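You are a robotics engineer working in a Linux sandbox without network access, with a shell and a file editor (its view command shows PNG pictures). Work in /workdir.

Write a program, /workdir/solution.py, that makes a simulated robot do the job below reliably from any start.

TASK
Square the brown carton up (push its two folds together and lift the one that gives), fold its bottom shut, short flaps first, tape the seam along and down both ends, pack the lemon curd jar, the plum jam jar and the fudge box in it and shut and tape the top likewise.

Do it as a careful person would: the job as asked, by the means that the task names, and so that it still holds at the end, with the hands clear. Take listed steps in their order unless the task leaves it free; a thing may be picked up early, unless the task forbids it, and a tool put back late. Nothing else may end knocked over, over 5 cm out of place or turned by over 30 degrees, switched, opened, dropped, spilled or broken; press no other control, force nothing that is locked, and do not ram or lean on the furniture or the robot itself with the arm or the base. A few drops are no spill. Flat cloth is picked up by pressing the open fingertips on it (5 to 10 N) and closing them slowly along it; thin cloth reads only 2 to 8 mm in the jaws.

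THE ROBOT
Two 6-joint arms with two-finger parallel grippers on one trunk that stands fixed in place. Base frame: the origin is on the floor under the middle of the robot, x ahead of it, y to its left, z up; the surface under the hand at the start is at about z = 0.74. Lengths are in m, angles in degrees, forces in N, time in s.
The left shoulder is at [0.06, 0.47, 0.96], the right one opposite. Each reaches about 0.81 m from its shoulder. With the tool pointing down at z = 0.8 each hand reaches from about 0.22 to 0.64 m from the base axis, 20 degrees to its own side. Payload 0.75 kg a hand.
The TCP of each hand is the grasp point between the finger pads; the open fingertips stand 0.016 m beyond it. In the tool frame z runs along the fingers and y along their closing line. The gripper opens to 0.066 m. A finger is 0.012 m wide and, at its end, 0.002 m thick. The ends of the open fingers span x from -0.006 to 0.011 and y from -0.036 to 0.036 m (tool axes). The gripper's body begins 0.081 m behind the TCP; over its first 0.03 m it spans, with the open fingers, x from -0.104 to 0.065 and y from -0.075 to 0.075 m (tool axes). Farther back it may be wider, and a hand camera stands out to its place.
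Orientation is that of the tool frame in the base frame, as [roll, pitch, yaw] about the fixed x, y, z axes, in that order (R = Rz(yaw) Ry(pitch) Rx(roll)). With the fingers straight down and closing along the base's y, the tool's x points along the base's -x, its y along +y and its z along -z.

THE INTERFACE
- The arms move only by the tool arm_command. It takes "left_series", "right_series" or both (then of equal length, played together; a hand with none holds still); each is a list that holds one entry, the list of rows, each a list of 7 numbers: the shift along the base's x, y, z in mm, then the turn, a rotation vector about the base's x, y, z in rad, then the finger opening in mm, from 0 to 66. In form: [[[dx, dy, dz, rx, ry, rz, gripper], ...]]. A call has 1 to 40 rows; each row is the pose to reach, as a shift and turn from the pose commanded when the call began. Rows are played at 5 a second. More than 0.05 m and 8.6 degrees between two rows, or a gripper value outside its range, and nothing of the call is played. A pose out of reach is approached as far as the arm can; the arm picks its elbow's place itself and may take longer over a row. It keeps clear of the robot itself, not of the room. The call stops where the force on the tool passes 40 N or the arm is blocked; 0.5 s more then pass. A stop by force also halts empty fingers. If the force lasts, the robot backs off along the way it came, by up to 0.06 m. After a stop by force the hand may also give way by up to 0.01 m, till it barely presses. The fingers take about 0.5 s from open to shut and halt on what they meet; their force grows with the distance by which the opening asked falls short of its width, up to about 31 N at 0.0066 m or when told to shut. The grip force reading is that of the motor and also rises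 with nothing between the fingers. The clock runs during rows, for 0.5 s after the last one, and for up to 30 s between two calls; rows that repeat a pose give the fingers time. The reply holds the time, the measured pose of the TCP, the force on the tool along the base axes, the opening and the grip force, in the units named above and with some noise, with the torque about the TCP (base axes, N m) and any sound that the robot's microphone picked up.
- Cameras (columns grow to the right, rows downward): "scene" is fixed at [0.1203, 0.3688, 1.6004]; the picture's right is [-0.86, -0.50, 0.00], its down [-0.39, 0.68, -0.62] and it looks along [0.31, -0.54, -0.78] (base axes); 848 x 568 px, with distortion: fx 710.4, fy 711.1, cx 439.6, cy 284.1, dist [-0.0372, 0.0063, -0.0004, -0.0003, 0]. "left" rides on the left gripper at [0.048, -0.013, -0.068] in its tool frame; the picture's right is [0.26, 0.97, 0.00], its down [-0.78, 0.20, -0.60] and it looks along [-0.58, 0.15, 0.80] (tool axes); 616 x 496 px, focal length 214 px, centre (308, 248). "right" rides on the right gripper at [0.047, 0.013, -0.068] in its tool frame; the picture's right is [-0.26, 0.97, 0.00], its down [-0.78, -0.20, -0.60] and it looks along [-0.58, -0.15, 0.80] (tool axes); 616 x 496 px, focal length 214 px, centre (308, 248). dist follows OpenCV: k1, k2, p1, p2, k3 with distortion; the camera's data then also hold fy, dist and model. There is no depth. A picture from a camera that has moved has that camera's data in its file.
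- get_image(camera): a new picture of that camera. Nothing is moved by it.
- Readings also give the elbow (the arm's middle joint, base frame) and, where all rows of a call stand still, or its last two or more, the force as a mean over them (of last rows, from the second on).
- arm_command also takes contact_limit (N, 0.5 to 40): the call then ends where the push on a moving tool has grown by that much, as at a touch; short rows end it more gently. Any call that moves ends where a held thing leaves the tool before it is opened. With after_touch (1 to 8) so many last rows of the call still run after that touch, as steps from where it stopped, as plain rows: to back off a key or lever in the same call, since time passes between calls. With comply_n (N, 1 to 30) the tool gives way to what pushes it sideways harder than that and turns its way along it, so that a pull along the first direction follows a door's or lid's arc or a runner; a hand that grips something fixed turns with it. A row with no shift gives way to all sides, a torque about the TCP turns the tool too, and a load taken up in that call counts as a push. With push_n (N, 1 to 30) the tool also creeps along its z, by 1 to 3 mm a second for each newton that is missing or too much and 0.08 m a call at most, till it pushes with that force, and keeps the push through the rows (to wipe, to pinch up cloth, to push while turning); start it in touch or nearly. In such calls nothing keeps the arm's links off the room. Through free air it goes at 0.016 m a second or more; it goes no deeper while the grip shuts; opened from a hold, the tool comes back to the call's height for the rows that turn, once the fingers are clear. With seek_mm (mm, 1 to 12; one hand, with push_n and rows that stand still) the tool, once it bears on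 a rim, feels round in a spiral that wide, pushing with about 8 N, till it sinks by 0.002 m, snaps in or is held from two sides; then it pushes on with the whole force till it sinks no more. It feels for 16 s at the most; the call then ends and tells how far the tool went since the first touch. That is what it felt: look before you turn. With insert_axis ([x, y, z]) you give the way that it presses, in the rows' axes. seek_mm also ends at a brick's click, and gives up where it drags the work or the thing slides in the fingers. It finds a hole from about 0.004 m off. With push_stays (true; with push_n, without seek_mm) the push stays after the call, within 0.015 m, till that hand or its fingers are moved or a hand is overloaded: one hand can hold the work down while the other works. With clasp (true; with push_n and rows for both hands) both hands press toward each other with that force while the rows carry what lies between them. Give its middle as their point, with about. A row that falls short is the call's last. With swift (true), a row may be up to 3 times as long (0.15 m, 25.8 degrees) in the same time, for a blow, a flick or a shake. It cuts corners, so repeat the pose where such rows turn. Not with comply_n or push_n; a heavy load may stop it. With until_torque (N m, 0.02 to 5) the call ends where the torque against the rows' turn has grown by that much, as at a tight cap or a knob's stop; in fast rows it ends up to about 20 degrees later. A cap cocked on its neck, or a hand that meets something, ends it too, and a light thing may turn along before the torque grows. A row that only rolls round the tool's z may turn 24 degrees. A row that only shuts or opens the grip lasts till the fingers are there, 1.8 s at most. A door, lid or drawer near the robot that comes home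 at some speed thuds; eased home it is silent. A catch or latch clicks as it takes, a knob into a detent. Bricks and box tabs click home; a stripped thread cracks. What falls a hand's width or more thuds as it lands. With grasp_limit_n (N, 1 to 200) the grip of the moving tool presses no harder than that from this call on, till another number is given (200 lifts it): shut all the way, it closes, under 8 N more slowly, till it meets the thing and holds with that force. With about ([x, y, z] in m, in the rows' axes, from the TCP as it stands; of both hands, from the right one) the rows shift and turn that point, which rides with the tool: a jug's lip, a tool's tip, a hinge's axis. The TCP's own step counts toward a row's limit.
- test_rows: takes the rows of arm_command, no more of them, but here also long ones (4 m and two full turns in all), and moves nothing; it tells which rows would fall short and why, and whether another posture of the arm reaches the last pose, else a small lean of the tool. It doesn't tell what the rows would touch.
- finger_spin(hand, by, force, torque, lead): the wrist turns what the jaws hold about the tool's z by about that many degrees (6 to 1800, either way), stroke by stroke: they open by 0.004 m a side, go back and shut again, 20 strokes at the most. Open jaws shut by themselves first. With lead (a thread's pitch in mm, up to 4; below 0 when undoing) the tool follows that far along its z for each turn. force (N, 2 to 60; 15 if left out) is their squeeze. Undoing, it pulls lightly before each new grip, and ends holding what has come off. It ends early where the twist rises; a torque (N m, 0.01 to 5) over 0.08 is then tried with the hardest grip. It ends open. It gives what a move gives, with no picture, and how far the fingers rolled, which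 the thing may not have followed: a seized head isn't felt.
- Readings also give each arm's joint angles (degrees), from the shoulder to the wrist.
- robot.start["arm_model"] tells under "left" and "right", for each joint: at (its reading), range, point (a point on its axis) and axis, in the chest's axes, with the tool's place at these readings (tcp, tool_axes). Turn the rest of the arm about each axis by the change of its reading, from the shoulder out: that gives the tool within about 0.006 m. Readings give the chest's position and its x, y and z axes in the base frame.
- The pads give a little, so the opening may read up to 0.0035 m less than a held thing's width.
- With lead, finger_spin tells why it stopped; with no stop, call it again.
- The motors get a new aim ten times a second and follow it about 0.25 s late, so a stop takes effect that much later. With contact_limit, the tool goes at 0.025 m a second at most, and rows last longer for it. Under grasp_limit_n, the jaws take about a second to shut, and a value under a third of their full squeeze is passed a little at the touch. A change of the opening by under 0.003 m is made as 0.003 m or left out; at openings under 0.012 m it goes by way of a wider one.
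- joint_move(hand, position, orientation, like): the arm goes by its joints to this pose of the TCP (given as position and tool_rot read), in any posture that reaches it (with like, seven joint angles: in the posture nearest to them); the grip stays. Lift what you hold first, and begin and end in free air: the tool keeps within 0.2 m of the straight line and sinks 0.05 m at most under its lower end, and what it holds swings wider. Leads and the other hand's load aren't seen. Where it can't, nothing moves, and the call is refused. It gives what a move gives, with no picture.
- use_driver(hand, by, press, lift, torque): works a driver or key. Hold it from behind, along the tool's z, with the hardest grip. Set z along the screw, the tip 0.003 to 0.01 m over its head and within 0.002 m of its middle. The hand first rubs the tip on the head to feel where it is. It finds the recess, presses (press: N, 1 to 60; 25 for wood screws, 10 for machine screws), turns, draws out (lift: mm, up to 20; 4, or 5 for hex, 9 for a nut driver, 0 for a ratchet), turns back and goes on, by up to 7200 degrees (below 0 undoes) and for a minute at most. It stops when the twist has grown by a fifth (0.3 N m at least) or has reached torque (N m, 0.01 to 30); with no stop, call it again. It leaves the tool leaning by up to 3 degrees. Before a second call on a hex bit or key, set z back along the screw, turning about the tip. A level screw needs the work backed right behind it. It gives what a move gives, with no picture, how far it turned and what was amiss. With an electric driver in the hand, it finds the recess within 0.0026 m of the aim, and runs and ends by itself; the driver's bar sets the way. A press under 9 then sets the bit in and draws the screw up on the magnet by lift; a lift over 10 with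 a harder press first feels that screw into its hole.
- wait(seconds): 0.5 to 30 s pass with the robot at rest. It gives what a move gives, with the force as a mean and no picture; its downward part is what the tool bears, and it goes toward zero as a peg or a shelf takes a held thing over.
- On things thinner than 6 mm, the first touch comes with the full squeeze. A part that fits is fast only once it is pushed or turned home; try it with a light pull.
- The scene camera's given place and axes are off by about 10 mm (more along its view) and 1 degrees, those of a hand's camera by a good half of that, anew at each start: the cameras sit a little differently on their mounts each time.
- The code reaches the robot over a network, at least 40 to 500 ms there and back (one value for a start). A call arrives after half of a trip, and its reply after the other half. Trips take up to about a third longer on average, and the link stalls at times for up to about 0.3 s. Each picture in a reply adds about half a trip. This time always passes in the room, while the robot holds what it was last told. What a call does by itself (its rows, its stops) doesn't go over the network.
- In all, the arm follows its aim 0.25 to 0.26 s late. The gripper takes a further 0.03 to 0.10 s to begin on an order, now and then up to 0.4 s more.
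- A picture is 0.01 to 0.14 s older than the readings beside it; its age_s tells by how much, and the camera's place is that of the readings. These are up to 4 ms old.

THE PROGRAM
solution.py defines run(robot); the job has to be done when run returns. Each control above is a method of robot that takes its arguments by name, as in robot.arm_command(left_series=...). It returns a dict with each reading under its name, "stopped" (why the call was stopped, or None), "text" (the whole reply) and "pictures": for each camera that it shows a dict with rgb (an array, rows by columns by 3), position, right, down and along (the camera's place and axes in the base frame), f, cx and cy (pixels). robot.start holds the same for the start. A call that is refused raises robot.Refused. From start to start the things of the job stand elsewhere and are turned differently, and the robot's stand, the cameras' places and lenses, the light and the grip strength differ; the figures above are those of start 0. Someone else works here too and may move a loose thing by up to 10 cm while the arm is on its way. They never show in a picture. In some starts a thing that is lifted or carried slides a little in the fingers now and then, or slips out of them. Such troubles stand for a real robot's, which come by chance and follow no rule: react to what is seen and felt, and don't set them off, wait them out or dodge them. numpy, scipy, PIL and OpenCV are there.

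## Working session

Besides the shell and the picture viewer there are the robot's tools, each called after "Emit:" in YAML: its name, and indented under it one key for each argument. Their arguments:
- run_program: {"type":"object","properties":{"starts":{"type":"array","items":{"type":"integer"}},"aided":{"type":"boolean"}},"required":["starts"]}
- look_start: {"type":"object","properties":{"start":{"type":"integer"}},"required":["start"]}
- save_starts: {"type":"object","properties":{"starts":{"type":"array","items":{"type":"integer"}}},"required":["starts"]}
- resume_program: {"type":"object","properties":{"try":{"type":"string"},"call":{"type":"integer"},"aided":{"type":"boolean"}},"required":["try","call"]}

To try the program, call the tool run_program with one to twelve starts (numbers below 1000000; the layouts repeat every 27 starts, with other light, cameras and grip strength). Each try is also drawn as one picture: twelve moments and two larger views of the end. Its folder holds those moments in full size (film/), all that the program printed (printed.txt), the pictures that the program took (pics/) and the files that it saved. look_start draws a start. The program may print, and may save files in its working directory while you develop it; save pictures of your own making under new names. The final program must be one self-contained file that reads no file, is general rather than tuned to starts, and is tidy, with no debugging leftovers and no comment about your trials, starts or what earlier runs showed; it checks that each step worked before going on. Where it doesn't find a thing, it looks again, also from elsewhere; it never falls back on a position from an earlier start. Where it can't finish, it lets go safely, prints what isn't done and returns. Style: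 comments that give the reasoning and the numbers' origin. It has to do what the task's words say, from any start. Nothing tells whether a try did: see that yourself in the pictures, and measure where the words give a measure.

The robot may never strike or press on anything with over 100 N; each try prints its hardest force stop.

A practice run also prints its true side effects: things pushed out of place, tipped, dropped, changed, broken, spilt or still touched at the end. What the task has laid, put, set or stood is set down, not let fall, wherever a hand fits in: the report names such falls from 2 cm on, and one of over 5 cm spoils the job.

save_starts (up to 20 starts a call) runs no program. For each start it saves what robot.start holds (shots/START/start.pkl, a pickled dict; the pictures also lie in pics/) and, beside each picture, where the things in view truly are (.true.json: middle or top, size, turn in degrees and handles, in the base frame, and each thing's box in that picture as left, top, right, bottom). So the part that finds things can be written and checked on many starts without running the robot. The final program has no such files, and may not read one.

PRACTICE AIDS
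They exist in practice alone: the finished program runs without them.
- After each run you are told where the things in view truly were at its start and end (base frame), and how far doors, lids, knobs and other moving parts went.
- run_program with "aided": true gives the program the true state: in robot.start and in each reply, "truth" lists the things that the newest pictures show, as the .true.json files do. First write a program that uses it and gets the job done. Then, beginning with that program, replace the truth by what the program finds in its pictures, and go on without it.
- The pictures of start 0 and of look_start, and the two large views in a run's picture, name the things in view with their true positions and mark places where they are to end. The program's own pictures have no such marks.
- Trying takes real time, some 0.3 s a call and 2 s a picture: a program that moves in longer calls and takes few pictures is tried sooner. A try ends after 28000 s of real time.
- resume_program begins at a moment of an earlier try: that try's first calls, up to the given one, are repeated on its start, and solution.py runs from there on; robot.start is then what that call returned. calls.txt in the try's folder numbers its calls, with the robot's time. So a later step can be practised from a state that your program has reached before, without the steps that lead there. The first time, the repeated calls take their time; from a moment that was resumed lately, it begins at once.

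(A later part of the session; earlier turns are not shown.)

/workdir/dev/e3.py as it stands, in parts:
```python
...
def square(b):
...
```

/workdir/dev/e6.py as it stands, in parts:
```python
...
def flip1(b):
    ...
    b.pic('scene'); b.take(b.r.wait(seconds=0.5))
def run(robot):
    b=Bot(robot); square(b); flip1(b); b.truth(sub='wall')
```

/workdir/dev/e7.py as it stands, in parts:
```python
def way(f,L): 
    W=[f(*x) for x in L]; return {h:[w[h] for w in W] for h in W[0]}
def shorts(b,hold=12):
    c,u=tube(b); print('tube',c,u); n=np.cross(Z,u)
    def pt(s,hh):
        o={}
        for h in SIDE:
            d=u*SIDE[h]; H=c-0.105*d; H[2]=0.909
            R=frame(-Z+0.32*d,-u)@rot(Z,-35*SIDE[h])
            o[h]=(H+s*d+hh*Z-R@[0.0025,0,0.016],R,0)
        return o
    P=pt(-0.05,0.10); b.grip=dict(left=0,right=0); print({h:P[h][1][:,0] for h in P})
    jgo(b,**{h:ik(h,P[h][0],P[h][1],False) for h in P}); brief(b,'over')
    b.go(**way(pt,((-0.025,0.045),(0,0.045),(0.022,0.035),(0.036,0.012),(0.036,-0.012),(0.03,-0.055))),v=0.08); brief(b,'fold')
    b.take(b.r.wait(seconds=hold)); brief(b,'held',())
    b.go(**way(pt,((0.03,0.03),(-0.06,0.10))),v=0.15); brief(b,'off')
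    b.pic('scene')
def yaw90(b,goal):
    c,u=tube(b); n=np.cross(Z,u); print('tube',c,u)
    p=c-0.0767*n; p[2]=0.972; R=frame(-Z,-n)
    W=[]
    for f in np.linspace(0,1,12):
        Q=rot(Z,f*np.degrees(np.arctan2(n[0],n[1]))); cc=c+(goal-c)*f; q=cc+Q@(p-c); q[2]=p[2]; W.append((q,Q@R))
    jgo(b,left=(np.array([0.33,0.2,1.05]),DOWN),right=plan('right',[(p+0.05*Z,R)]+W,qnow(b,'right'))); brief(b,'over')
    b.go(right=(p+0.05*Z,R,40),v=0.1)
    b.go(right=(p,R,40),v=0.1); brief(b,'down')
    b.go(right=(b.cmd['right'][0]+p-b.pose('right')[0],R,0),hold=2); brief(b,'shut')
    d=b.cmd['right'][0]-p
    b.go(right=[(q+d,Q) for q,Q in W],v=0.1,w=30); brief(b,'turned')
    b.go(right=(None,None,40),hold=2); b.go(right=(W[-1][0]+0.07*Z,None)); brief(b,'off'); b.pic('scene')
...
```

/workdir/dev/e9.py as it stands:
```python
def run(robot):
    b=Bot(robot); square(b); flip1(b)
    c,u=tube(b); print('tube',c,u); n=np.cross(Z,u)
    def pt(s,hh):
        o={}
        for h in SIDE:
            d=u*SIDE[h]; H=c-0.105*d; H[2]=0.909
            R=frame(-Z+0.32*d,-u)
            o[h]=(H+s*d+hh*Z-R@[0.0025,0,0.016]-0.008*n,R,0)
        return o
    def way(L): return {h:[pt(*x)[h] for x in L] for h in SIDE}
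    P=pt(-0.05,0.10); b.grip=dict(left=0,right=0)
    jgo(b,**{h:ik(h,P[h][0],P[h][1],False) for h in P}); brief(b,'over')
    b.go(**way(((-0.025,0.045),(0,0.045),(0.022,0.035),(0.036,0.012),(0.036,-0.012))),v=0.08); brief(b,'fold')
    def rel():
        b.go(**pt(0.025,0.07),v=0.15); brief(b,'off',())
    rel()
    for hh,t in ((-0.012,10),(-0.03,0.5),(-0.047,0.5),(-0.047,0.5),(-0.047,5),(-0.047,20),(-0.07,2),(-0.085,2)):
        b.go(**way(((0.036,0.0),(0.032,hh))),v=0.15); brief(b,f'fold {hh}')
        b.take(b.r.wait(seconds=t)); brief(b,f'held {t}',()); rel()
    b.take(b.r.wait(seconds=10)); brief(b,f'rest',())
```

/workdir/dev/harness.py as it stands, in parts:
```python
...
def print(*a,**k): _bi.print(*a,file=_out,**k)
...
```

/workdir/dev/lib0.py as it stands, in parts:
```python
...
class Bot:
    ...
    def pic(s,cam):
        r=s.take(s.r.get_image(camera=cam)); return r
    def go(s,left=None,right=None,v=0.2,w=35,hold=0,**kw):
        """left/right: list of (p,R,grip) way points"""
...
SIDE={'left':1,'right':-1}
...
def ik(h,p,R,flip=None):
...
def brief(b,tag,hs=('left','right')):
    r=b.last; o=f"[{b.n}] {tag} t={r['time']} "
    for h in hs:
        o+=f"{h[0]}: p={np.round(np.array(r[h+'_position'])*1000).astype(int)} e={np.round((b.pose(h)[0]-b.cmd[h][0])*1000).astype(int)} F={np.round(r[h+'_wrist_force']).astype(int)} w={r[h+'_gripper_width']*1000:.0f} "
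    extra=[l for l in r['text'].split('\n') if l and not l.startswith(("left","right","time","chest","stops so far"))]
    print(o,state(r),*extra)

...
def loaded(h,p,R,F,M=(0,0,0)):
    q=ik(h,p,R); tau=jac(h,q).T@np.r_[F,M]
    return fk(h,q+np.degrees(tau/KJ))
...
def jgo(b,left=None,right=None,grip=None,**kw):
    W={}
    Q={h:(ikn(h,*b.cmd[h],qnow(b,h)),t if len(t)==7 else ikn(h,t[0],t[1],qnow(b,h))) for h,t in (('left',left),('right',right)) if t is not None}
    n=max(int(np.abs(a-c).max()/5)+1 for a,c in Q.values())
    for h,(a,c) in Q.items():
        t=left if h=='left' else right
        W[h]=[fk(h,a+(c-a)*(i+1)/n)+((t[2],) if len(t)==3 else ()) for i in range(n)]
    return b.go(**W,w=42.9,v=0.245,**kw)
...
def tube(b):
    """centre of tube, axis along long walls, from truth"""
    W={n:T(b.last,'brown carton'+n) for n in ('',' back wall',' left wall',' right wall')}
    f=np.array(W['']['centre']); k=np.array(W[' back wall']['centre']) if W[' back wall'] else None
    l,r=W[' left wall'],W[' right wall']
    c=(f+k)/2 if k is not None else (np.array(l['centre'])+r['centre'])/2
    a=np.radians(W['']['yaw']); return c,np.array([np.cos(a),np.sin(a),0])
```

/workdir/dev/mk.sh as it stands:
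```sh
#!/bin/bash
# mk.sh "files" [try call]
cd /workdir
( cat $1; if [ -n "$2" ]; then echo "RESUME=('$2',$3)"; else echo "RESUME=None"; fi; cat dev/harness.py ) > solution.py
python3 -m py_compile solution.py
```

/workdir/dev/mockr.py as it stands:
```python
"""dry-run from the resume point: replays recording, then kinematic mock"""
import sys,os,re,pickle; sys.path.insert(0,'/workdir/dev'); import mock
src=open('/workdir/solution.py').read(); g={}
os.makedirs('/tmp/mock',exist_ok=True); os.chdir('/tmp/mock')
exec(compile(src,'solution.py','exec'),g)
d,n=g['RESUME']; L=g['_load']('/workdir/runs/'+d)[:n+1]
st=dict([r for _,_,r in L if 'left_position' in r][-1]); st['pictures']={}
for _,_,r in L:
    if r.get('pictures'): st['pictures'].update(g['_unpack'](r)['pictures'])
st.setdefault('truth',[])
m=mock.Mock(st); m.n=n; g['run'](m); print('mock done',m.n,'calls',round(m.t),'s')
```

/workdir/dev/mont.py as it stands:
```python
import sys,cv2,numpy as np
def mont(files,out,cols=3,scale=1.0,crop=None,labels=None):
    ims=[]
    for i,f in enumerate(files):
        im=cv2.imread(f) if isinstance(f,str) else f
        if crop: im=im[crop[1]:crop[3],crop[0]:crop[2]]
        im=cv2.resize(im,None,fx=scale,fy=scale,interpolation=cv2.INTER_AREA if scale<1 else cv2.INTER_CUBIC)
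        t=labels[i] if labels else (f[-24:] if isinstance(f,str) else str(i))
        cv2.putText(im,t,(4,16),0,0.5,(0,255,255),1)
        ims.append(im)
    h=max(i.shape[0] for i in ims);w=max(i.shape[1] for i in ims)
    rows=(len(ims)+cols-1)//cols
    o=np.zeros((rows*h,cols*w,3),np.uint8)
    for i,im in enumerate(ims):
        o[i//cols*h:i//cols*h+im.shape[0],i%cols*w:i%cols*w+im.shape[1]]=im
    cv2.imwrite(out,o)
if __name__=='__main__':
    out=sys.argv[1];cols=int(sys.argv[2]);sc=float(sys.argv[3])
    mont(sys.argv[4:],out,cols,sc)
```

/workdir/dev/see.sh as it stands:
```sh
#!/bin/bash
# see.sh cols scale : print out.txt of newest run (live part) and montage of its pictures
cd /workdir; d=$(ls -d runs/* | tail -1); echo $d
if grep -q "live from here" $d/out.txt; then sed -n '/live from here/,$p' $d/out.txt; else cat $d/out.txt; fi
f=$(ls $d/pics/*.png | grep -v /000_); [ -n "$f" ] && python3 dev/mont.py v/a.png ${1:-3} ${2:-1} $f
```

View /workdir/v/a.png

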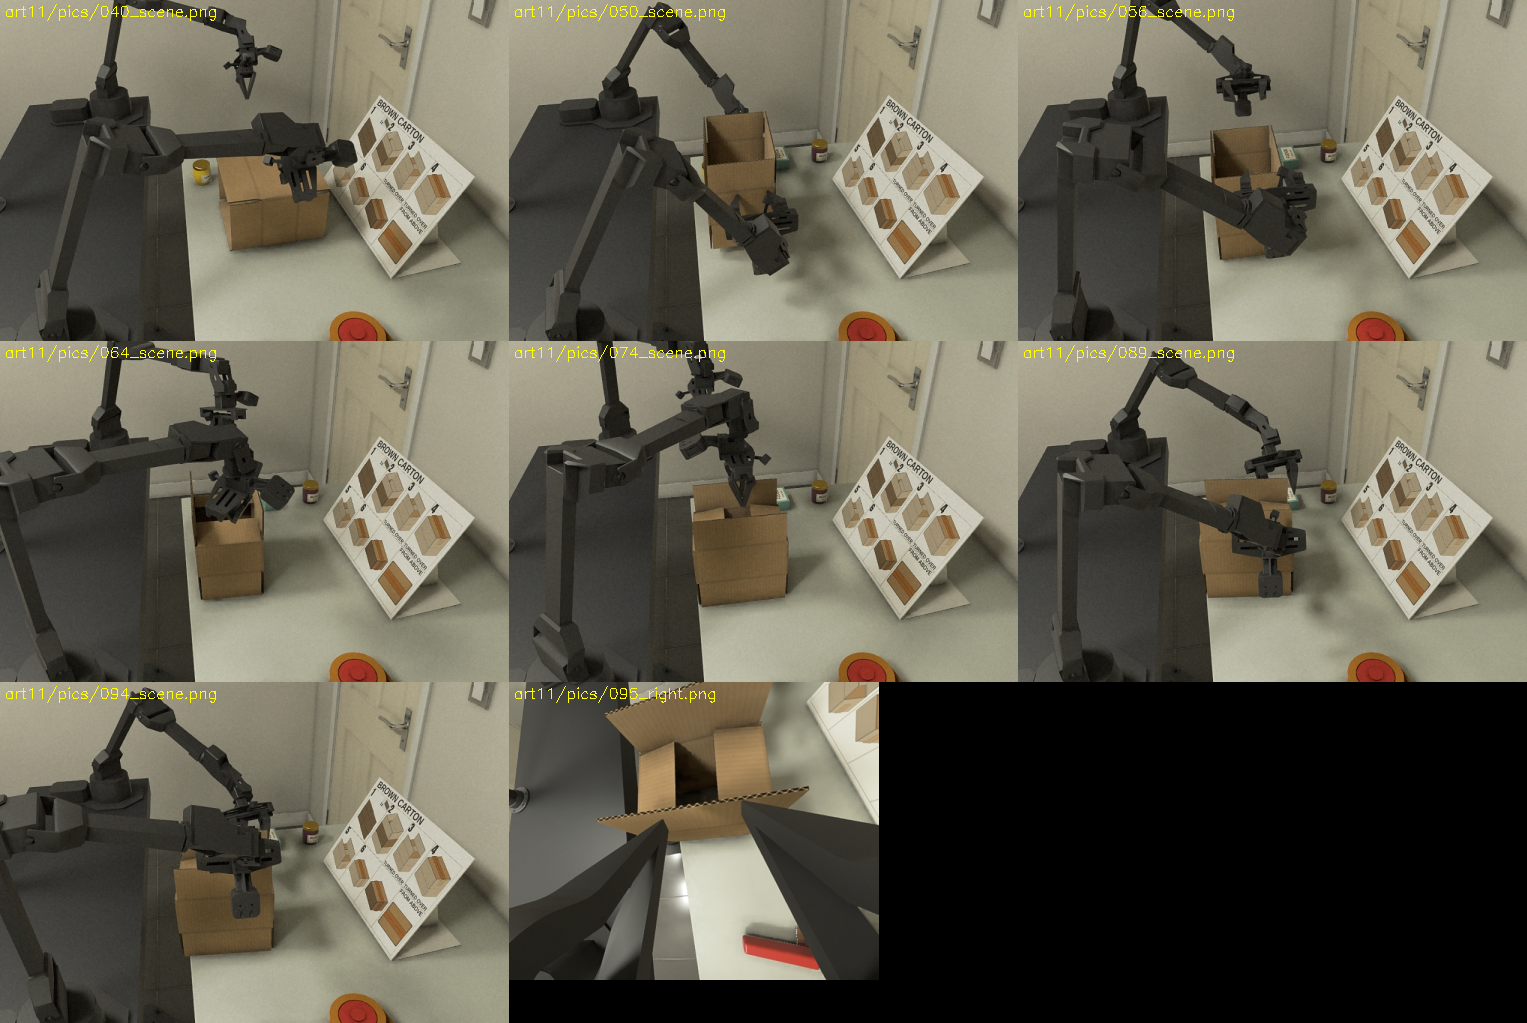

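```bash
cd /workdir; python3 - <<'EOF'
s=open('/workdir/dev/e7.py').read()
i=s.index('def yaw90')
s='''def way(f,L): 
    W=[f(*x) for x in L]; return {h:[w[h] for w in W] for h in W[0]}
def shorts(b):
    c,u=tube(b); print('tube',c,u); n=np.cross(Z,u)
    def pt(s,hh,phi=15,g=66,n0=0.025,el=30):
        o={}
        for h in SIDE:
            d=u*SIDE[h]; H=c-0.105*d; H[2]=0.909; e=np.radians(el); f=np.radians(phi)
            z=d*np.cos(e)-Z*np.sin(e); up=d*np.sin(e)+Z*np.cos(e)
            k=n*np.cos(f)+up*np.sin(f); X=up*np.cos(f)-n*np.sin(f); R=np.column_stack([X,np.cross(z,X),z])
            o[h]=(H+s*d+hh*Z+n0*n+k*(g/2000+0.002)-0.016*z+0.003*X,R,g)
        return o
    P=pt(-0.05,0.07); b.grip=dict(left=66,right=66)
    jgo(b,**{h:ik(h,P[h][0],P[h][1],False) for h in P}); brief(b,'over')
    b.go(**way(pt,((-0.025,0.045),(0,0.045),(0.022,0.035),(0.036,0.012),(0.036,-0.02))),v=0.08); brief(b,'fold')
    b.pic('scene')
    for phi,g in ((35,66),(50,66),(65,66),(80,66),(90,55),(90,35),(90,15)):
        b.go(**pt(0.036,-0.02,phi,g),v=0.08,w=25,hold=1); brief(b,f'roll {phi} {g}')
    b.pic('scene')
    b.go(**pt(0.036,-0.01,90,35),v=0.08)
    b.go(right=[pt(-0.05,0.0,90,35)['right'],pt(-0.05,0.06,90,0)['right'],pt(0.05,0.06,90,0,0.025,40)['right'],pt(0.05,0.02,90,0,0.025,40)['right']],v=0.1); brief(b,'right on top')
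    b.go(left=[pt(-0.05,0.0,90,35)['left'],pt(-0.07,0.08,90,0)['left']],v=0.1); brief(b,'left out')
    b.go(right=pt(0.05,-0.015,90,0,0.025,40)['right'],v=0.08,hold=10); brief(b,'press')
    b.go(right=pt(0.0,0.10,90,0,0.025,40)['right'],v=0.15); brief(b,'off')
    b.pic('scene')
'''+s[i:]
s=s[:s.index('def run')]+'''def run(robot):
    b=Bot(robot); square(b); flip1(b); shorts(b)
'''
open('/workdir/dev/e7.py','w').write(s)
EOF
dev/mk.sh "dev/lib0.py dev/e3.py dev/e6.py dev/e7.py" 025_start11 44;  python3 dev/mockr.py 2>&1 | tail -20
```

```text
mock done 61 calls 25 s
```

Emit:
resume_program:
  try: "025_start11"
  call: 44
  aided: true

```text
start 11: the program ran to its end; ended at 90 s after 17 calls; force stops 0; side effects: gift carton back bottom is still touched; gift carton left bottom is still touched; picture: runs/026_start11/film.png
truly, at the start (base frame, m): brown carton middle [0.494, -0.057, 0.742], turned -88.0 degrees; lemon curd jar middle [0.336, 0.157, 0.772], turned 67.0 degrees; brown carton inside top [0.452, -0.058, 0.818], turned -88.0 degrees; plum jam jar middle [0.69, 0.217, 0.772], turned 40.0 degrees; fudge box middle [0.558, 0.223, 0.757], turned 90.0 degrees; brown carton left bottom flap middle [0.411, -0.029, 0.748], turned to 0.0 degrees (shut 90.0, open 0.0); brown carton front bottom flap middle [0.408, -0.06, 0.742], turned to 0.0 degrees (shut 90.0, open 0.0); brown carton back bottom flap middle [0.413, -0.209, 0.751], turned to 0.0 degrees (shut 90.0, open 0.0); brown carton left wall middle [0.493, -0.027, 0.748], turned to 2.0 degrees (shut 90.0, open 0.0); brown carton right bottom flap middle [0.418, -0.239, 0.744], turned to -0.0 degrees (shut 90.0, open 0.0); brown carton back wall middle [0.499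, -0.207, 0.751], turned to 178.0 degrees (shut 90.0, open 0.0); brown carton left top flap middle [0.576, -0.024, 0.748], turned to 0.0 degrees (shut 90.0, open 0.0); brown carton right wall middle [0.5, -0.237, 0.744], turned to 2.0 degrees (shut 90.0, open 0.0); brown carton front top flap middle [0.581, -0.054, 0.742], turned to 0.0 degrees (shut 90.0, open 0.0); brown carton back top flap middle [0.586, -0.204, 0.751], turned to 0.0 degrees (shut 90.0, open 0.0)
truly, at the end (base frame, m): brown carton middle [0.266, 0.059, 0.864], turned -115.0 degrees; lemon curd jar middle [0.34, 0.174, 0.772], turned 60.0 degrees; plum jam jar middle [0.69, 0.217, 0.772], turned 40.0 degrees; fudge box middle [0.558, 0.223, 0.757], turned 90.0 degrees; brown carton back bottom flap middle [0.402, -0.002, 0.955], turned to 2.8 degrees (shut 90.0, open 0.0); brown carton left bottom flap middle [0.365, 0.094, 0.928], turned to 63.7 degrees (shut 90.0, open 0.0); brown carton back wall middle [0.406, -0.004, 0.869], turned to 89.1 degrees (shut 90.0, open 0.0); brown carton left wall middle [0.381, 0.125, 0.866], turned to 90.9 degrees (shut 90.0, open 0.0); brown carton right bottom flap middle [0.291, -0.062, 0.948], turned to 10.2 degrees (shut 90.0, open 0.0); brown carton front bottom flap middle [0.259, 0.061, 0.95], turned to -6.0 degrees (shut 90.0, open 0.0); brown carton right wall middle [0.291, -0.069, 0.866], turned to 90.9 degrees (shut 90.0, open 0.0); brown carton back top flap middle [0.408, -0.004, 0.782], turned to 0.9 degrees (shut 90.0, open 0.0); brown carton left top flap middle [0.383, 0.123, 0.784], turned to 1.5 degrees (shut 90.0, open 0.0); brown carton right top flap middle [0.293, -0.071, 0.784], turned to -1.2 degrees (shut 90.0, open 0.0); red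 tape gun middle [0.549, -0.487, 0.769], turned -13.0 degrees; carton leaflet middle [0.812, -0.106, 0.873], turned -85.0 degrees
truly, parts that move: brown carton left bottom flap turns from 90 (shut) to 0 (open) degrees: 0 at the start, 0 to 91.2 on the way, 63.7 at the end; brown carton front bottom flap turns from 90 (shut) to 0 (open) degrees: 0 at the start, -18.3 to 0.1 on the way, -6 at the end; brown carton back bottom flap turns from 90 (shut) to 0 (open) degrees: 0 at the start, -3.7 to 3.1 on the way, 2.8 at the end; brown carton left wall turns from 90 (shut) to 0 (open) degrees: 2 at the start, 2 to 95.3 on the way, 90.9 at the end; brown carton right bottom flap turns from 90 (shut) to 0 (open) degrees: -0 at the start, -0 to 25.2 on the way, 10.2 at the end; brown carton back wall turns from 90 (shut) to 0 (open) degrees: 178 at the start, 84.7 to 178 on the way, 89.1 at the end; brown carton left top flap turns from 90 (shut) to 0 (open) degrees: 0 at the start, 0 to 1.5 on the way, 1.5 at the end; brown carton right wall turns from 90 (shut) to 0 (open) degrees: 2 at the start, 2 to 95.3 on the way, 90.9 at the end
```

```bash
cd /workdir; dev/see.sh 2 0.8 | cut -c1-250 | tail -32
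```

```text
runs/026_start11
======== live from here
tube [ 0.39   -0.0745  0.864 ] [-0.0523 -0.9986  0.    ]
[45] over t=64.9 l: p=[455  86 998] e=[-1  1  1] F=[-7  4  0] w=66 r: p=[ 439 -240  994] e=[ 0  0 -3] F=[ 0 -1 -4] w=66  C[0.313, -0.075, 0.864] yaw-93.0 tilt90 rw=93 lw=93 
[46] fold t=67.7 l: p=[485  20 944] e=[33 21 37] F=[ 3 10 22] w=65 r: p=[ 468 -176  945] e=[ 24 -21  37] F=[ -2 -19  29] w=66  C[0.343, -0.031, 0.863] yaw-93.0 tilt91 rbf=25 lbf=58 rw=76 bbf=-4 lw=76 fbf=-18 rtf=-1 btf=16 
STOP: stopped in row 5 (right hand): the arm was blocked (hand on something outside); the commanded pose is now the measured one
[48] roll 35 66 t=69.3 l: p=[488  21 950] e=[0 0 0] F=[-4  3  3] w=65 r: p=[ 469 -180  945] e=[0 0 0] F=[-3 -4  0] w=66  C[0.341, -0.036, 0.867] yaw-95.0 tilt92 rbf=15 lbf=62 rw=83 lw=83 fbf=-8 rtf=-1 btf=11 ftf=-2  stopped in row 5 (right hand): the
[49] roll 50 66 t=71.7 l: p=[459   3 940] e=[21 11 18] F=[ 4  4 14] w=65 r: p=[ 443 -154  927] e=[11 -9  5] F=[ 1 -5  4] w=66  C[0.313, -0.019, 0.864] yaw-100.0 tilt90 bbf=3 rbf=11 lbf=90 rw=91 lw=91 fbf=-6 rtf=-1 btf=2 ftf=2 
[50] roll 65 66 t=73.0 l: p=[452  -1 944] e=[21  9 18] F=[ 9  0 12] w=66 r: p=[ 429 -148  919] e=[ 5 -5 -7] F=[ 6 -3 -2] w=66  C[0.298, 0.001, 0.864] yaw-110.0 tilt90 bbf=3 lbf=90 rbf=11 rw=92 lw=92 fbf=-6 rtf=-1 btf=1 ftf=2 
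[51] roll 80 66 t=74.4 l: p=[426 -16 945] e=[ 4 -5 17] F=[ 7 -5  9] w=66 r: p=[ 416 -138  923] e=[ 1  3 -4] F=[ 8  3 -3] w=66  C[0.268, 0.021, 0.864] yaw-122.0 tilt90 bbf=3 lbf=91 lw=92 rbf=11 rw=92 fbf=-6 rtf=-1 ftf=7 
STOP: stopped in row 3 (left hand): the arm was blocked (hand on something outside); the commanded pose is now the measured one
[52] roll 90 55 t=75.8 l: p=[419 -14 950] e=[0 0 0] F=[-1  0  2] w=56 r: p=[ 410 -141  918] e=[0 0 0] F=[0 0 0] w=55  C[0.263, 0.024, 0.864] yaw-121.0 tilt89 bbf=3 lbf=84 lw=92 rbf=11 rw=92 fbf=-6 rtf=-1 ftf=5  stopped in row 3 (left hand): the arm w
STOP: stopped in row 4 (left hand): the arm was blocked (hand on something outside); the commanded pose is now the measured one
[53] roll 90 35 t=77.1 l: p=[417 -14 958] e=[0 0 0] F=[-1  1  6] w=42 r: p=[ 408 -145  914] e=[0 0 0] F=[-4 -2 -1] w=34  C[0.265, 0.024, 0.864] yaw-120.0 tilt88 bbf=3 lbf=84 rw=92 rbf=11 lw=92 fbf=-6 rtf=-1 ftf=2  stopped in row 4 (left hand): the ar
STOP: stopped in row 4 (left hand): the arm was blocked (hand on something outside); the commanded pose is now the measured one
[54] roll 90 15 t=78.4 l: p=[418 -13 964] e=[0 0 0] F=[-3  2  7] w=35 r: p=[ 409 -146  914] e=[0 0 0] F=[-2 -2  1] w=14  C[0.268, 0.021, 0.864] yaw-118.0 tilt87 bbf=3 lbf=70 rw=92 rbf=10 lw=92 fbf=-6 rtf=-1  stopped in row 4 (left hand): the arm was 
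STOP: stopped in row 4 (left hand): the arm was blocked; the commanded pose is now the measured one
[57] right on top t=83.9 l: p=[415 -15 966] e=[-1  0  1] F=[0 0 3] w=37 r: p=[ 409 -141  944] e=[1 0 3] F=[1 1 3] w=0  C[0.266, 0.024, 0.864] yaw-118.0 tilt89 bbf=3 lbf=67 rbf=10 rw=92 lw=92 fbf=-6 rtf=-1 
STOP: stopped in row 5 (left hand): the arm was blocked (hand on something outside); the commanded pose is now the measured one
[58] left out t=85.5 l: p=[413  29 970] e=[0 0 0] F=[-4  4  2] w=36 r: p=[ 409 -141  943] e=[0 0 0] F=[1 0 1] w=0  C[0.265, 0.059, 0.864] yaw-115.0 tilt88 bbf=3 lbf=64 rbf=10 lw=91 rw=91 fbf=-6 rtf=-1 ltf=2 ftf=2  stopped in row 5 (left hand): the ar
[59] press t=88.7 l: p=[414  28 970] e=[ 1 -1  0] F=[-3  3  2] w=36 r: p=[ 410 -141  912] e=[1 0 6] F=[1 0 3] w=0  C[0.265, 0.059, 0.864] yaw-115.0 tilt88 bbf=3 lbf=64 rw=91 rbf=10 lw=91 fbf=-6 rtf=-1 ltf=2 ftf=2 
[60] off t=90.2 l: p=[414  27 970] e=[ 1 -1  0] F=[-3  1  2] w=36 r: p=[ 407 -190 1013] e=[ 1  2 -8] F=[ 0  1 -4] w=0  C[0.266, 0.059, 0.864] yaw-115.0 tilt88 bbf=3 lbf=64 lw=91 rbf=10 fbf=-6 rw=91 ltf=2 ftf=2 rtf=-1 
```

View /workdir/v/a.png

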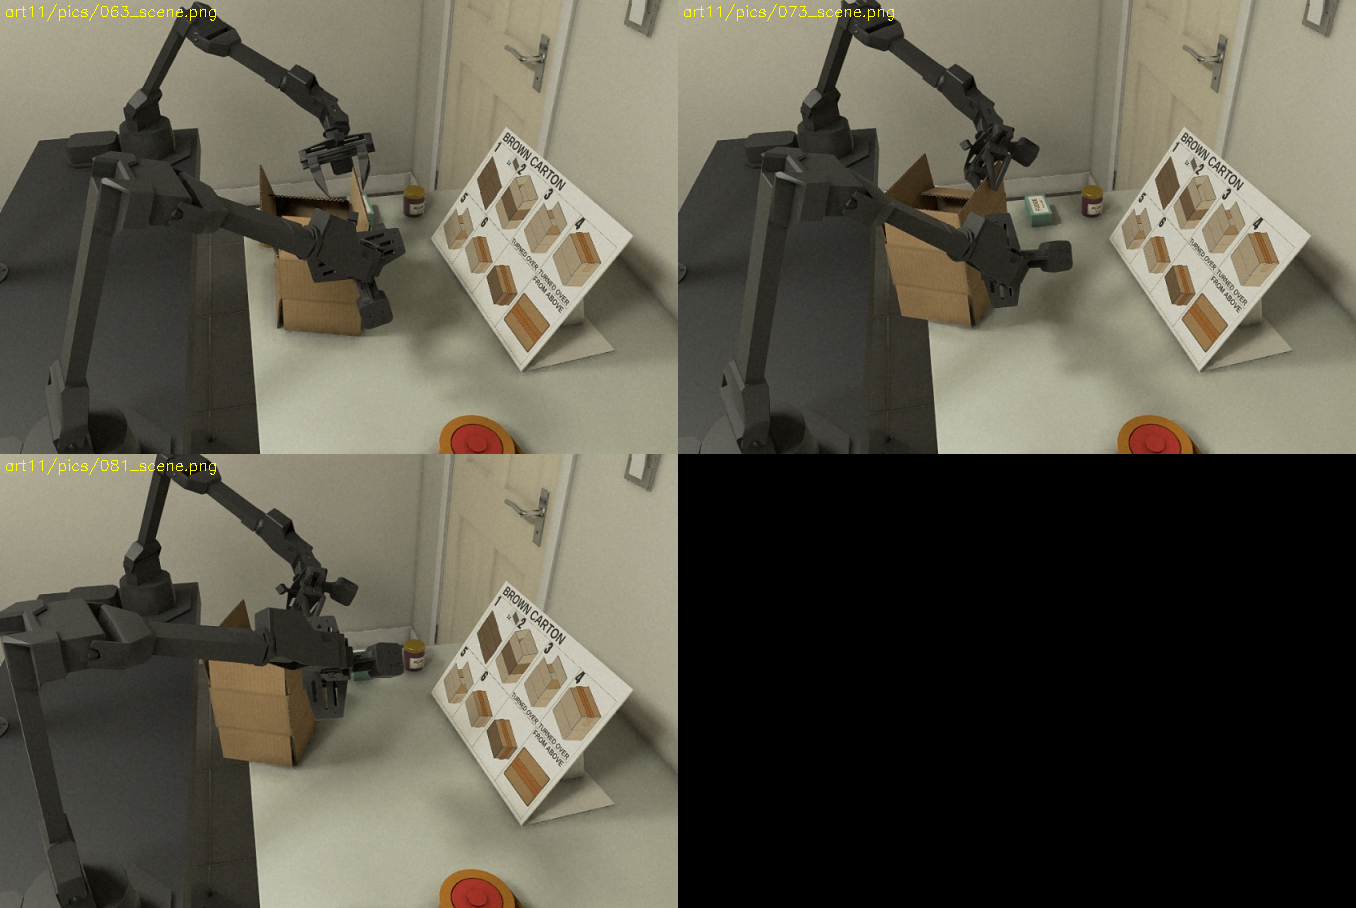

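```bash
cd /workdir; python3 - <<'EOF'
s=open('/workdir/dev/e7.py').read()
a="""    b.go(**way(pt,((-0.025,0.045),(0,0.045),(0.022,0.035),(0.036,0.012),(0.036,-0.02))),v=0.08); brief(b,'fold')
    b.pic('scene')
"""
n="""    for x in ((-0.025,0.045),(-0.008,0.045),(0.004,0.045),(0.015,0.04),(0.026,0.03),(0.036,0.012)):
        b.go(**pt(*x),v=0.08); brief(b,f'fold {x}')
        if x[0] in (-0.008,0.015): b.pic('left'); b.pic('right')
    return
"""
open('/workdir/dev/e9.py','w').write(s.replace(a,n))
EOF
dev/mk.sh "dev/lib0.py dev/e3.py dev/e6.py dev/e9.py" 025_start11 44
```

```text
(no output)
```

Emit:
resume_program:
  try: "025_start11"
  call: 44
  aided: true

```text
start 11: the program ran to its end; ended at 71 s after 11 calls; force stops 0; side effects: gift carton left bottom is still touched; gift carton back bottom is still touched; gift carton right bottom is still touched; picture: runs/027_start11/film.png
truly, at the start (base frame, m): brown carton middle [0.494, -0.057, 0.742], turned -88.0 degrees; lemon curd jar middle [0.336, 0.157, 0.772], turned 67.0 degrees; brown carton inside top [0.452, -0.058, 0.818], turned -88.0 degrees; plum jam jar middle [0.69, 0.217, 0.772], turned 40.0 degrees; fudge box middle [0.558, 0.223, 0.757], turned 90.0 degrees; brown carton left bottom flap middle [0.411, -0.029, 0.748], turned to 0.0 degrees (shut 90.0, open 0.0); brown carton front bottom flap middle [0.408, -0.06, 0.742], turned to 0.0 degrees (shut 90.0, open 0.0); brown carton back bottom flap middle [0.413, -0.209, 0.751], turned to 0.0 degrees (shut 90.0, open 0.0); brown carton left wall middle [0.493, -0.027, 0.748], turned to 2.0 degrees (shut 90.0, open 0.0); brown carton right bottom flap middle [0.418, -0.239, 0.744], turned to -0.0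 degrees (shut 90.0, open 0.0); brown carton back wall middle [0.499, -0.207, 0.751], turned to 178.0 degrees (shut 90.0, open 0.0); brown carton left top flap middle [0.576, -0.024, 0.748], turned to 0.0 degrees (shut 90.0, open 0.0); brown carton right wall middle [0.5, -0.237, 0.744], turned to 2.0 degrees (shut 90.0, open 0.0); brown carton front top flap middle [0.581, -0.054, 0.742], turned to 0.0 degrees (shut 90.0, open 0.0); brown carton back top flap middle [0.586, -0.204, 0.751], turned to 0.0 degrees (shut 90.0, open 0.0)
truly, at the end (base frame, m): brown carton middle [0.332, -0.033, 0.864], turned -93.0 degrees; lemon curd jar middle [0.336, 0.157, 0.772], turned 67.0 degrees; plum jam jar middle [0.69, 0.217, 0.772], turned 40.0 degrees; fudge box middle [0.558, 0.223, 0.757], turned 90.0 degrees; brown carton right bottom flap middle [0.405, -0.146, 0.943], turned to 22.7 degrees (shut 90.0, open 0.0); brown carton left bottom flap middle [0.405, 0.026, 0.933], turned to 48.4 degrees (shut 90.0, open 0.0); brown carton right wall middle [0.401, -0.16, 0.864], turned to 77.1 degrees (shut 90.0, open 0.0); brown carton back bottom flap middle [0.483, -0.074, 0.949], turned to -2.8 degrees (shut 90.0, open 0.0); brown carton left wall middle [0.412, 0.053, 0.863], turned to 77.1 degrees (shut 90.0, open 0.0); brown carton back wall middle [0.48, -0.074, 0.863], turned to 102.9 degrees (shut 90.0, open 0.0); brown carton front bottom flap middle [0.325, -0.033, 0.95], turned to -11.5 degrees (shut 90.0, open 0.0); brown carton right top flap middle [0.4, -0.16, 0.781], turned to -0.0 degrees (shut 90.0, open 0.0); brown carton left top flap middle [0.411, 0.053, 0.781], turned to 0.0 degrees (shut 90.0, open 0.0); brown carton back top flap middle [0.474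, -0.073, 0.777], turned to 9.4 degrees (shut 90.0, open 0.0); brown carton front top flap middle [0.331, -0.033, 0.778], turned to -1.1 degrees (shut 90.0, open 0.0); carton leaflet middle [0.812, -0.106, 0.873], turned -85.0 degrees
truly, parts that move: brown carton left bottom flap turns from 90 (shut) to 0 (open) degrees: 0 at the start, 0 to 48.4 on the way, 48.4 at the end; brown carton front bottom flap turns from 90 (shut) to 0 (open) degrees: 0 at the start, -11.5 to 0.1 on the way, -11.5 at the end; brown carton back bottom flap turns from 90 (shut) to 0 (open) degrees: 0 at the start, -2.8 to 0 on the way, -2.8 at the end; brown carton left wall turns from 90 (shut) to 0 (open) degrees: 2 at the start, 2 to 93.2 on the way, 77.1 at the end; brown carton right bottom flap turns from 90 (shut) to 0 (open) degrees: -0 at the start, -0 to 22.7 on the way, 22.7 at the end; brown carton back wall turns from 90 (shut) to 0 (open) degrees: 178 at the start, 86.8 to 178 on the way, 102.9 at the end; brown carton left top flap turns from 90 (shut) to 0 (open) degrees: 0 at the start, 0 to 0 on the way, 0 at the end; brown carton right wall turns from 90 (shut) to 0 (open) degrees: 2 at the start, 2 to 93.2 on the way, 77.1 at the end
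```

```bash
cd /workdir; dev/see.sh 2 0.9 | cut -c1-250 | tail -32
```

```text
runs/027_start11
======== live from here
tube [ 0.39   -0.0745  0.864 ] [-0.0523 -0.9986  0.    ]
[45] over t=64.9 l: p=[456  87 999] e=[-1  2  1] F=[-7  4  0] w=66 r: p=[ 440 -239  994] e=[ 0  1 -3] F=[ 1  0 -4] w=66  C[0.313, -0.075, 0.864] yaw-93.0 tilt90 rw=93 lw=93 
[46] fold (-0.025, 0.045) t=66.1 l: p=[453  63 973] e=[-2  3  0] F=[-6  4  2] w=66 r: p=[ 442 -214  982] e=[ 1  1 10] F=[1 1 3] w=66  C[0.313, -0.075, 0.864] yaw-93.0 tilt90 rw=93 lw=93 
[47] fold (-0.008, 0.045) t=67.1 l: p=[454  46 973] e=[0 3 1] F=[-8  5  0] w=66 r: p=[ 440 -200  976] e=[-2 -2  4] F=[-6 -3  0] w=66  C[0.313, -0.075, 0.864] yaw-92.0 tilt90 lbf=2 rw=93 lw=93 
[50] fold (0.004, 0.045) t=68.1 l: p=[458  39 973] e=[4 8 1] F=[-6  8  1] w=66 r: p=[ 443 -192  977] e=[ 1 -6  4] F=[-6 -6  1] w=66  C[0.313, -0.071, 0.864] yaw-92.0 tilt90 rbf=8 lbf=9 rw=91 lw=91 
[51] fold (0.015, 0.04) t=68.9 l: p=[464  33 969] e=[11 13  2] F=[-6  9  2] w=66 r: p=[ 447 -184  972] e=[ 4 -9  5] F=[-6 -7  1] w=66  C[0.313, -0.064, 0.864] yaw-92.0 tilt90 rbf=14 lbf=18 rw=88 lw=88 
[54] fold (0.026, 0.03) t=70.1 l: p=[468  26 961] e=[16 17  3] F=[-6 11  4] w=66 r: p=[ 448 -176  962] e=[  4 -11   4] F=[ -6 -10   4] w=66  C[0.322, -0.039, 0.864] yaw-92.0 tilt90 rbf=16 lbf=34 rw=79 lw=79 fbf=-5 btf=4 
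[55] fold (0.036, 0.012) t=71.1 l: p=[475  21 952] e=[23 22 13] F=[-5 14 10] w=66 r: p=[ 457 -175  948] e=[ 13 -21   8] F=[ -7 -16   8] w=66  C[0.332, -0.033, 0.864] yaw-93.0 tilt90 rbf=23 lbf=48 rw=77 bbf=-3 lw=77 fbf=-12 btf=9 
```

View /workdir/v/a.png

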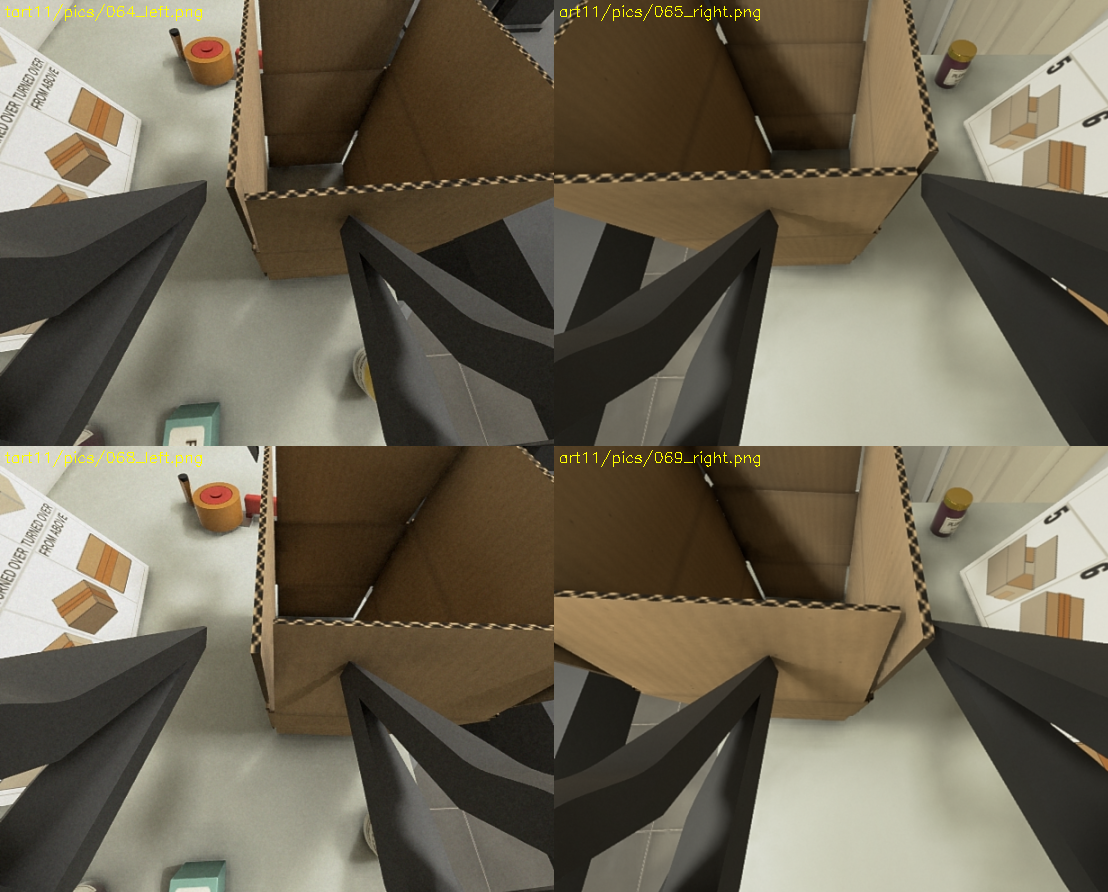

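```bash
cd /workdir; python3 - <<'EOF'
s=open('/workdir/dev/e7.py').read()
s=s.replace("def pt(s,hh,phi=15,g=66,n0=0.025,el=30):","def pt(s,hh,phi=15,g=66,n0=0.027,el=30,F=0,Fz=0):")
s=s.replace("o[h]=(H+s*d+hh*Z+n0*n+k*(g/2000+0.002)-0.016*z+0.003*X,R,g)","o[h]=loaded(h,H+s*d+hh*Z+(n0-0.005*SIDE[h])*n+k*(g/2000+0.002)-0.016*z+0.003*X,R,F*d-Fz*Z)+(g,)")
a="""    b.go(**way(pt,((-0.025,0.045),(0,0.045),(0.022,0.035),(0.036,0.012),(0.036,-0.02))),v=0.08); brief(b,'fold')
    b.pic('scene')
"""
n="""    b.go(**pt(-0.02,0.06),v=0.08)
    for a,r in ((0,0.06),(15,0.06),(30,0.06),(50,0.058),(70,0.052),(90,0.042)):
        a=np.radians(a); M=0.14*min(1,a/0.3)
        b.go(**pt(r*np.sin(a),r*np.cos(a)+0.002,F=M/r*np.cos(a)+1.5*np.cos(a),Fz=(M/r+2)*np.sin(a)),v=0.08); brief(b,f'fold {a:.2f}')
    b.go(**pt(0.04,-0.02),v=0.08); brief(b,'down')
    b.pic('left'); b.pic('right')
"""
s=s.replace(a,n).replace("pt(0.036,","pt(0.04,")
open('/workdir/dev/e7.py','w').write(s)
EOF
dev/mk.sh "dev/lib0.py dev/e3.py dev/e6.py dev/e7.py" 025_start11 44;  python3 dev/mockr.py 2>&1 | tail -20
```

```text
mock done 69 calls 29 s
```

Emit:
resume_program:
  try: "025_start11"
  call: 44
  aided: true

```text
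start 11: the program ran to its end; ended at 95 s after 25 calls; force stops 0; side effects: none; picture: runs/028_start11/film.png
truly, at the start (base frame, m): brown carton middle [0.494, -0.057, 0.742], turned -88.0 degrees; lemon curd jar middle [0.336, 0.157, 0.772], turned 67.0 degrees; brown carton inside top [0.452, -0.058, 0.818], turned -88.0 degrees; plum jam jar middle [0.69, 0.217, 0.772], turned 40.0 degrees; fudge box middle [0.558, 0.223, 0.757], turned 90.0 degrees; brown carton left bottom flap middle [0.411, -0.029, 0.748], turned to 0.0 degrees (shut 90.0, open 0.0); brown carton front bottom flap middle [0.408, -0.06, 0.742], turned to 0.0 degrees (shut 90.0, open 0.0); brown carton back bottom flap middle [0.413, -0.209, 0.751], turned to 0.0 degrees (shut 90.0, open 0.0); brown carton left wall middle [0.493, -0.027, 0.748], turned to 2.0 degrees (shut 90.0, open 0.0); brown carton right bottom flap middle [0.418, -0.239, 0.744], turned to -0.0 degrees (shut 90.0, open 0.0); brown carton back wall middle [0.499, -0.207, 0.751], turned to 178.0 degrees (shut 90.0, open 0.0); brown carton left top flap middle [0.576, -0.024, 0.748], turned to 0.0 degrees (shut 90.0, open 0.0); brown carton right wall middle [0.5, -0.237, 0.744], turned to 2.0 degrees (shut 90.0, open 0.0); brown carton front top flap middle [0.581, -0.054, 0.742], turned to 0.0 degrees (shut 90.0, open 0.0); brown carton back top flap middle [0.586, -0.204, 0.751], turned to 0.0 degrees (shut 90.0, open 0.0)
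truly, at the end (base frame, m): brown carton middle [0.331, -0.021, 0.864], turned -95.0 degrees; lemon curd jar middle [0.336, 0.157, 0.772], turned 67.0 degrees; brown carton inside top [0.408, -0.028, 0.906], turned -95.0 degrees; plum jam jar middle [0.69, 0.217, 0.772], turned 40.0 degrees; fudge box middle [0.558, 0.223, 0.757], turned 90.0 degrees; brown carton left bottom flap middle [0.414, 0.041, 0.912], turned to 84.1 degrees (shut 90.0, open 0.0); brown carton left wall middle [0.417, 0.079, 0.864], turned to 90.5 degrees (shut 90.0, open 0.0); brown carton right bottom flap middle [0.402, -0.096, 0.914], turned to 81.6 degrees (shut 90.0, open 0.0); brown carton right wall middle [0.399, -0.134, 0.864], turned to 90.5 degrees (shut 90.0, open 0.0); brown carton back bottom flap middle [0.47, -0.032, 0.947], turned to 23.2 degrees (shut 90.0, open 0.0); brown carton front bottom flap middle [0.331, -0.021, 0.95], turned to -1.1 degrees (shut 90.0, open 0.0); brown carton back wall middle [0.485, -0.033, 0.864], turned to 89.5 degrees (shut 90.0, open 0.0); brown carton left top flap middle [0.417, 0.079, 0.782], turned to 0.0 degrees (shut 90.0, open 0.0); brown carton right top flap middle [0.399, -0.134, 0.782], turned to -0.0 degrees (shut 90.0, open 0.0); brown carton back top flap middle [0.484, -0.033, 0.778], turned to 1.3 degrees (shut 90.0, open 0.0); brown carton front top flap middle [0.332, -0.021, 0.778], turned to 0.7 degrees (shut 90.0, open 0.0)
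truly, parts that move: brown carton left bottom flap turns from 90 (shut) to 0 (open) degrees: 0 at the start, 0 to 96.1 on the way, 84.1 at the end; brown carton front bottom flap turns from 90 (shut) to 0 (open) degrees: 0 at the start, -1.1 to 0.1 on the way, -1.1 at the end; brown carton back bottom flap turns from 90 (shut) to 0 (open) degrees: 0 at the start, -0.9 to 47.8 on the way, 23.2 at the end; brown carton left wall turns from 90 (shut) to 0 (open) degrees: 2 at the start, 2 to 93.1 on the way, 90.5 at the end; brown carton right bottom flap turns from 90 (shut) to 0 (open) degrees: -0 at the start, -0 to 97.8 on the way, 81.6 at the end; brown carton back wall turns from 90 (shut) to 0 (open) degrees: 178 at the start, 86.9 to 178 on the way, 89.5 at the end; brown carton left top flap turns from 90 (shut) to 0 (open) degrees: 0 at the start, 0 to 0 on the way, 0 at the end; brown carton right wall turns from 90 (shut) to 0 (open) degrees: 2 at the start, 2 to 93.1 on the way, 90.5 at the end
```

```bash
cd /workdir; dev/see.sh 2 0.7 | cut -c1-230 | tail -32
```

```text
runs/028_start11
======== live from here
tube [ 0.39   -0.0745  0.864 ] [-0.0523 -0.9986  0.    ]
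[45] over t=64.9 l: p=[452  87 999] e=[-1  2  2] F=[-7  4  0] w=66 r: p=[ 446 -240  994] e=[ 0  0 -3] F=[ 0 -1 -4] w=66  C[0.313, -0.075, 0.864] yaw-93.0 tilt90 rw=93 lw=93 
[47] fold 0.00 t=66.9 l: p=[450  36 990] e=[3 5 0] F=[-8  6  0] w=66 r: p=[ 448 -192  994] e=[ 1 -5  4] F=[-7 -4  0] w=66  C[0.314, -0.074, 0.864] yaw-93.0 tilt90 lbf=8 rbf=7 rw=93 lw=93 
[48] fold 0.26 t=67.9 l: p=[450  22 987] e=[ 9 10  2] F=[-6  8  1] w=66 r: p=[ 448 -175  992] e=[ 4 -7  6] F=[-5 -6  2] w=66  C[0.314, -0.073, 0.864] yaw-93.0 tilt90 lbf=19 rbf=20 rw=93 lw=93 
[49] fold 0.52 t=68.9 l: p=[449   7 980] e=[9 9 5] F=[-4  7  4] w=65 r: p=[ 448 -161  982] e=[ 4 -7  5] F=[-6 -7  3] w=66  C[0.313, -0.073, 0.864] yaw-93.0 tilt90 lbf=31 rbf=34 rw=93 lw=93 ftf=2 
[50] fold 0.87 t=69.9 l: p=[447  -7 963] e=[7 7 7] F=[-5  6  5] w=65 r: p=[ 449 -146  968] e=[ 3 -4  9] F=[-6 -5  4] w=66  C[0.313, -0.073, 0.864] yaw-93.0 tilt90 lbf=52 rbf=54 rw=93 lw=93 ftf=2 
[51] fold 1.22 t=70.9 l: p=[446 -14 944] e=[ 3  1 12] F=[-1  1  6] w=66 r: p=[ 450 -137  951] e=[ 2  3 15] F=[2 0 7] w=65  C[0.313, -0.073, 0.864] yaw-93.0 tilt90 lbf=71 rbf=72 lw=93 rw=93 ftf=1 
[52] fold 1.57 t=71.8 l: p=[447  -6 923] e=[ 0 -2 12] F=[2 0 6] w=65 r: p=[ 450 -147  931] e=[ 2  4 15] F=[2 0 6] w=65  C[0.313, -0.072, 0.864] yaw-93.0 tilt90 lbf=93 rbf=93 lw=92 rw=92 fbf=-1 ftf=1 
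[53] down t=72.7 l: p=[450  -6 921] e=[ 1 -1 14] F=[0 0 8] w=65 r: p=[ 455 -148  927] e=[ 4  3 20] F=[ 1 -2 13] w=66  C[0.316, -0.072, 0.864] yaw-93.0 tilt90 lbf=96 rbf=98 lw=92 rw=92 fbf=-1 btf=1 
[56] roll 35 66 t=74.5 l: p=[449 -10 930] e=[ 7  0 14] F=[ 4 -4 11] w=66 r: p=[ 452 -142  938] e=[ 6  3 22] F=[ 3  0 15] w=65  C[0.322, -0.073, 0.864] yaw-93.0 tilt90 lbf=92 rbf=93 bbf=11 lw=92 rw=92 fbf=-1 btf=6 ftf=-5 
[57] roll 50 66 t=75.9 l: p=[443 -13 938] e=[ 7 -1 16] F=[ 5 -4 12] w=65 r: p=[ 445 -138  945] e=[ 7  3 23] F=[ 3  1 15] w=65  C[0.326, -0.073, 0.863] yaw-93.0 tilt90 lbf=90 rbf=92 bbf=28 lw=92 rw=92 fbf=-1 btf=9 ftf=-8 
[58] roll 65 66 t=77.3 l: p=[434 -15 942] e=[ 7 -1 16] F=[ 4 -2 10] w=64 r: p=[ 438 -135  948] e=[ 7  4 23] F=[ 2  0 15] w=64  C[0.329, -0.073, 0.863] yaw-93.0 tilt90 lbf=90 rbf=92 bbf=41 lw=92 rw=92 fbf=-1 btf=12 ftf=-10 
[59] roll 80 66 t=78.6 l: p=[422 -16 941] e=[ 4 -1 13] F=[ 4 -2 10] w=64 r: p=[ 429 -134  948] e=[ 7  4 21] F=[ 5  3 13] w=65  C[0.331, -0.073, 0.863] yaw-93.0 tilt90 lbf=93 rbf=94 bbf=48 lw=92 rw=92 fbf=-1 btf=13 ftf=-11 
[60] roll 90 55 t=80.3 l: p=[415 -14 936] e=[ 3 -3 13] F=[ 4 -2 11] w=54 r: p=[ 420 -134  942] e=[ 4  6 19] F=[ 5  4 11] w=54  C[0.329, -0.073, 0.864] yaw-93.0 tilt90 lbf=95 rbf=97 bbf=28 lw=92 rw=92 fbf=-1 btf=11 
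[61] roll 90 35 t=81.3 l: p=[412 -11 928] e=[ 0 -4 14] F=[ 2 -3  8] w=34 r: p=[ 418 -138  934] e=[ 2  7 20] F=[ 2  2 12] w=34  C[0.328, -0.073, 0.864] yaw-93.0 tilt90 lbf=95 rbf=97 lw=92 bbf=28 rw=92 fbf=-1 
[62] roll 90 15 t=82.3 l: p=[412  -7 919] e=[-1 -6 13] F=[ 1 -2  7] w=14 r: p=[ 417 -142  924] e=[ 2  8 19] F=[ 2  3 12] w=14  C[0.327, -0.074, 0.864] yaw-93.0 tilt90 lbf=95 rbf=97 lw=92 rw=92 bbf=28 fbf=-1 
[65] right on top t=87.7 l: p=[409 -10 927] e=[-4 -4  3] F=[-1 -1  2] w=34 r: p=[ 415 -140  951] e=[ 1  2 11] F=[1 0 2] w=0  C[0.325, -0.074, 0.864] yaw-93.0 tilt90 lbf=96 rbf=82 lw=91 bbf=27 rw=91 fbf=-1 ftf=2 
[66] left out t=90.1 l: p=[419 112 988] e=[  0   0 -11] F=[ 1 -1 -4] w=0 r: p=[ 415 -139  950] e=[1 2 9] F=[2 1 3] w=0  C[0.33, -0.02, 0.864] yaw-95.0 tilt90 rbf=82 rw=91 lbf=85 bbf=25 lw=91 fbf=-1 ftf=1 
[67] press t=93.3 l: p=[420 112 989] e=[ 1  0 -9] F=[ 0 -1 -4] w=0 r: p=[ 419 -140  927] e=[ 5  2 21] F=[-1 -2 14] w=0  C[0.335, -0.019, 0.864] yaw-95.0 tilt90 rbf=82 rw=90 lbf=84 bbf=23 lw=90 fbf=-1 btf=3 ftf=-1 
[68] off t=94.9 l: p=[420 112 990] e=[ 1  0 -9] F=[ 1 -2 -3] w=0 r: p=[ 411 -190 1016] e=[ 1  2 -5] F=[ 0  1 -4] w=0  C[0.331, -0.021, 0.864] yaw-95.0 tilt90 lbf=84 lw=90 rbf=82 rw=90 bbf=23 fbf=-1 btf=1 
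```

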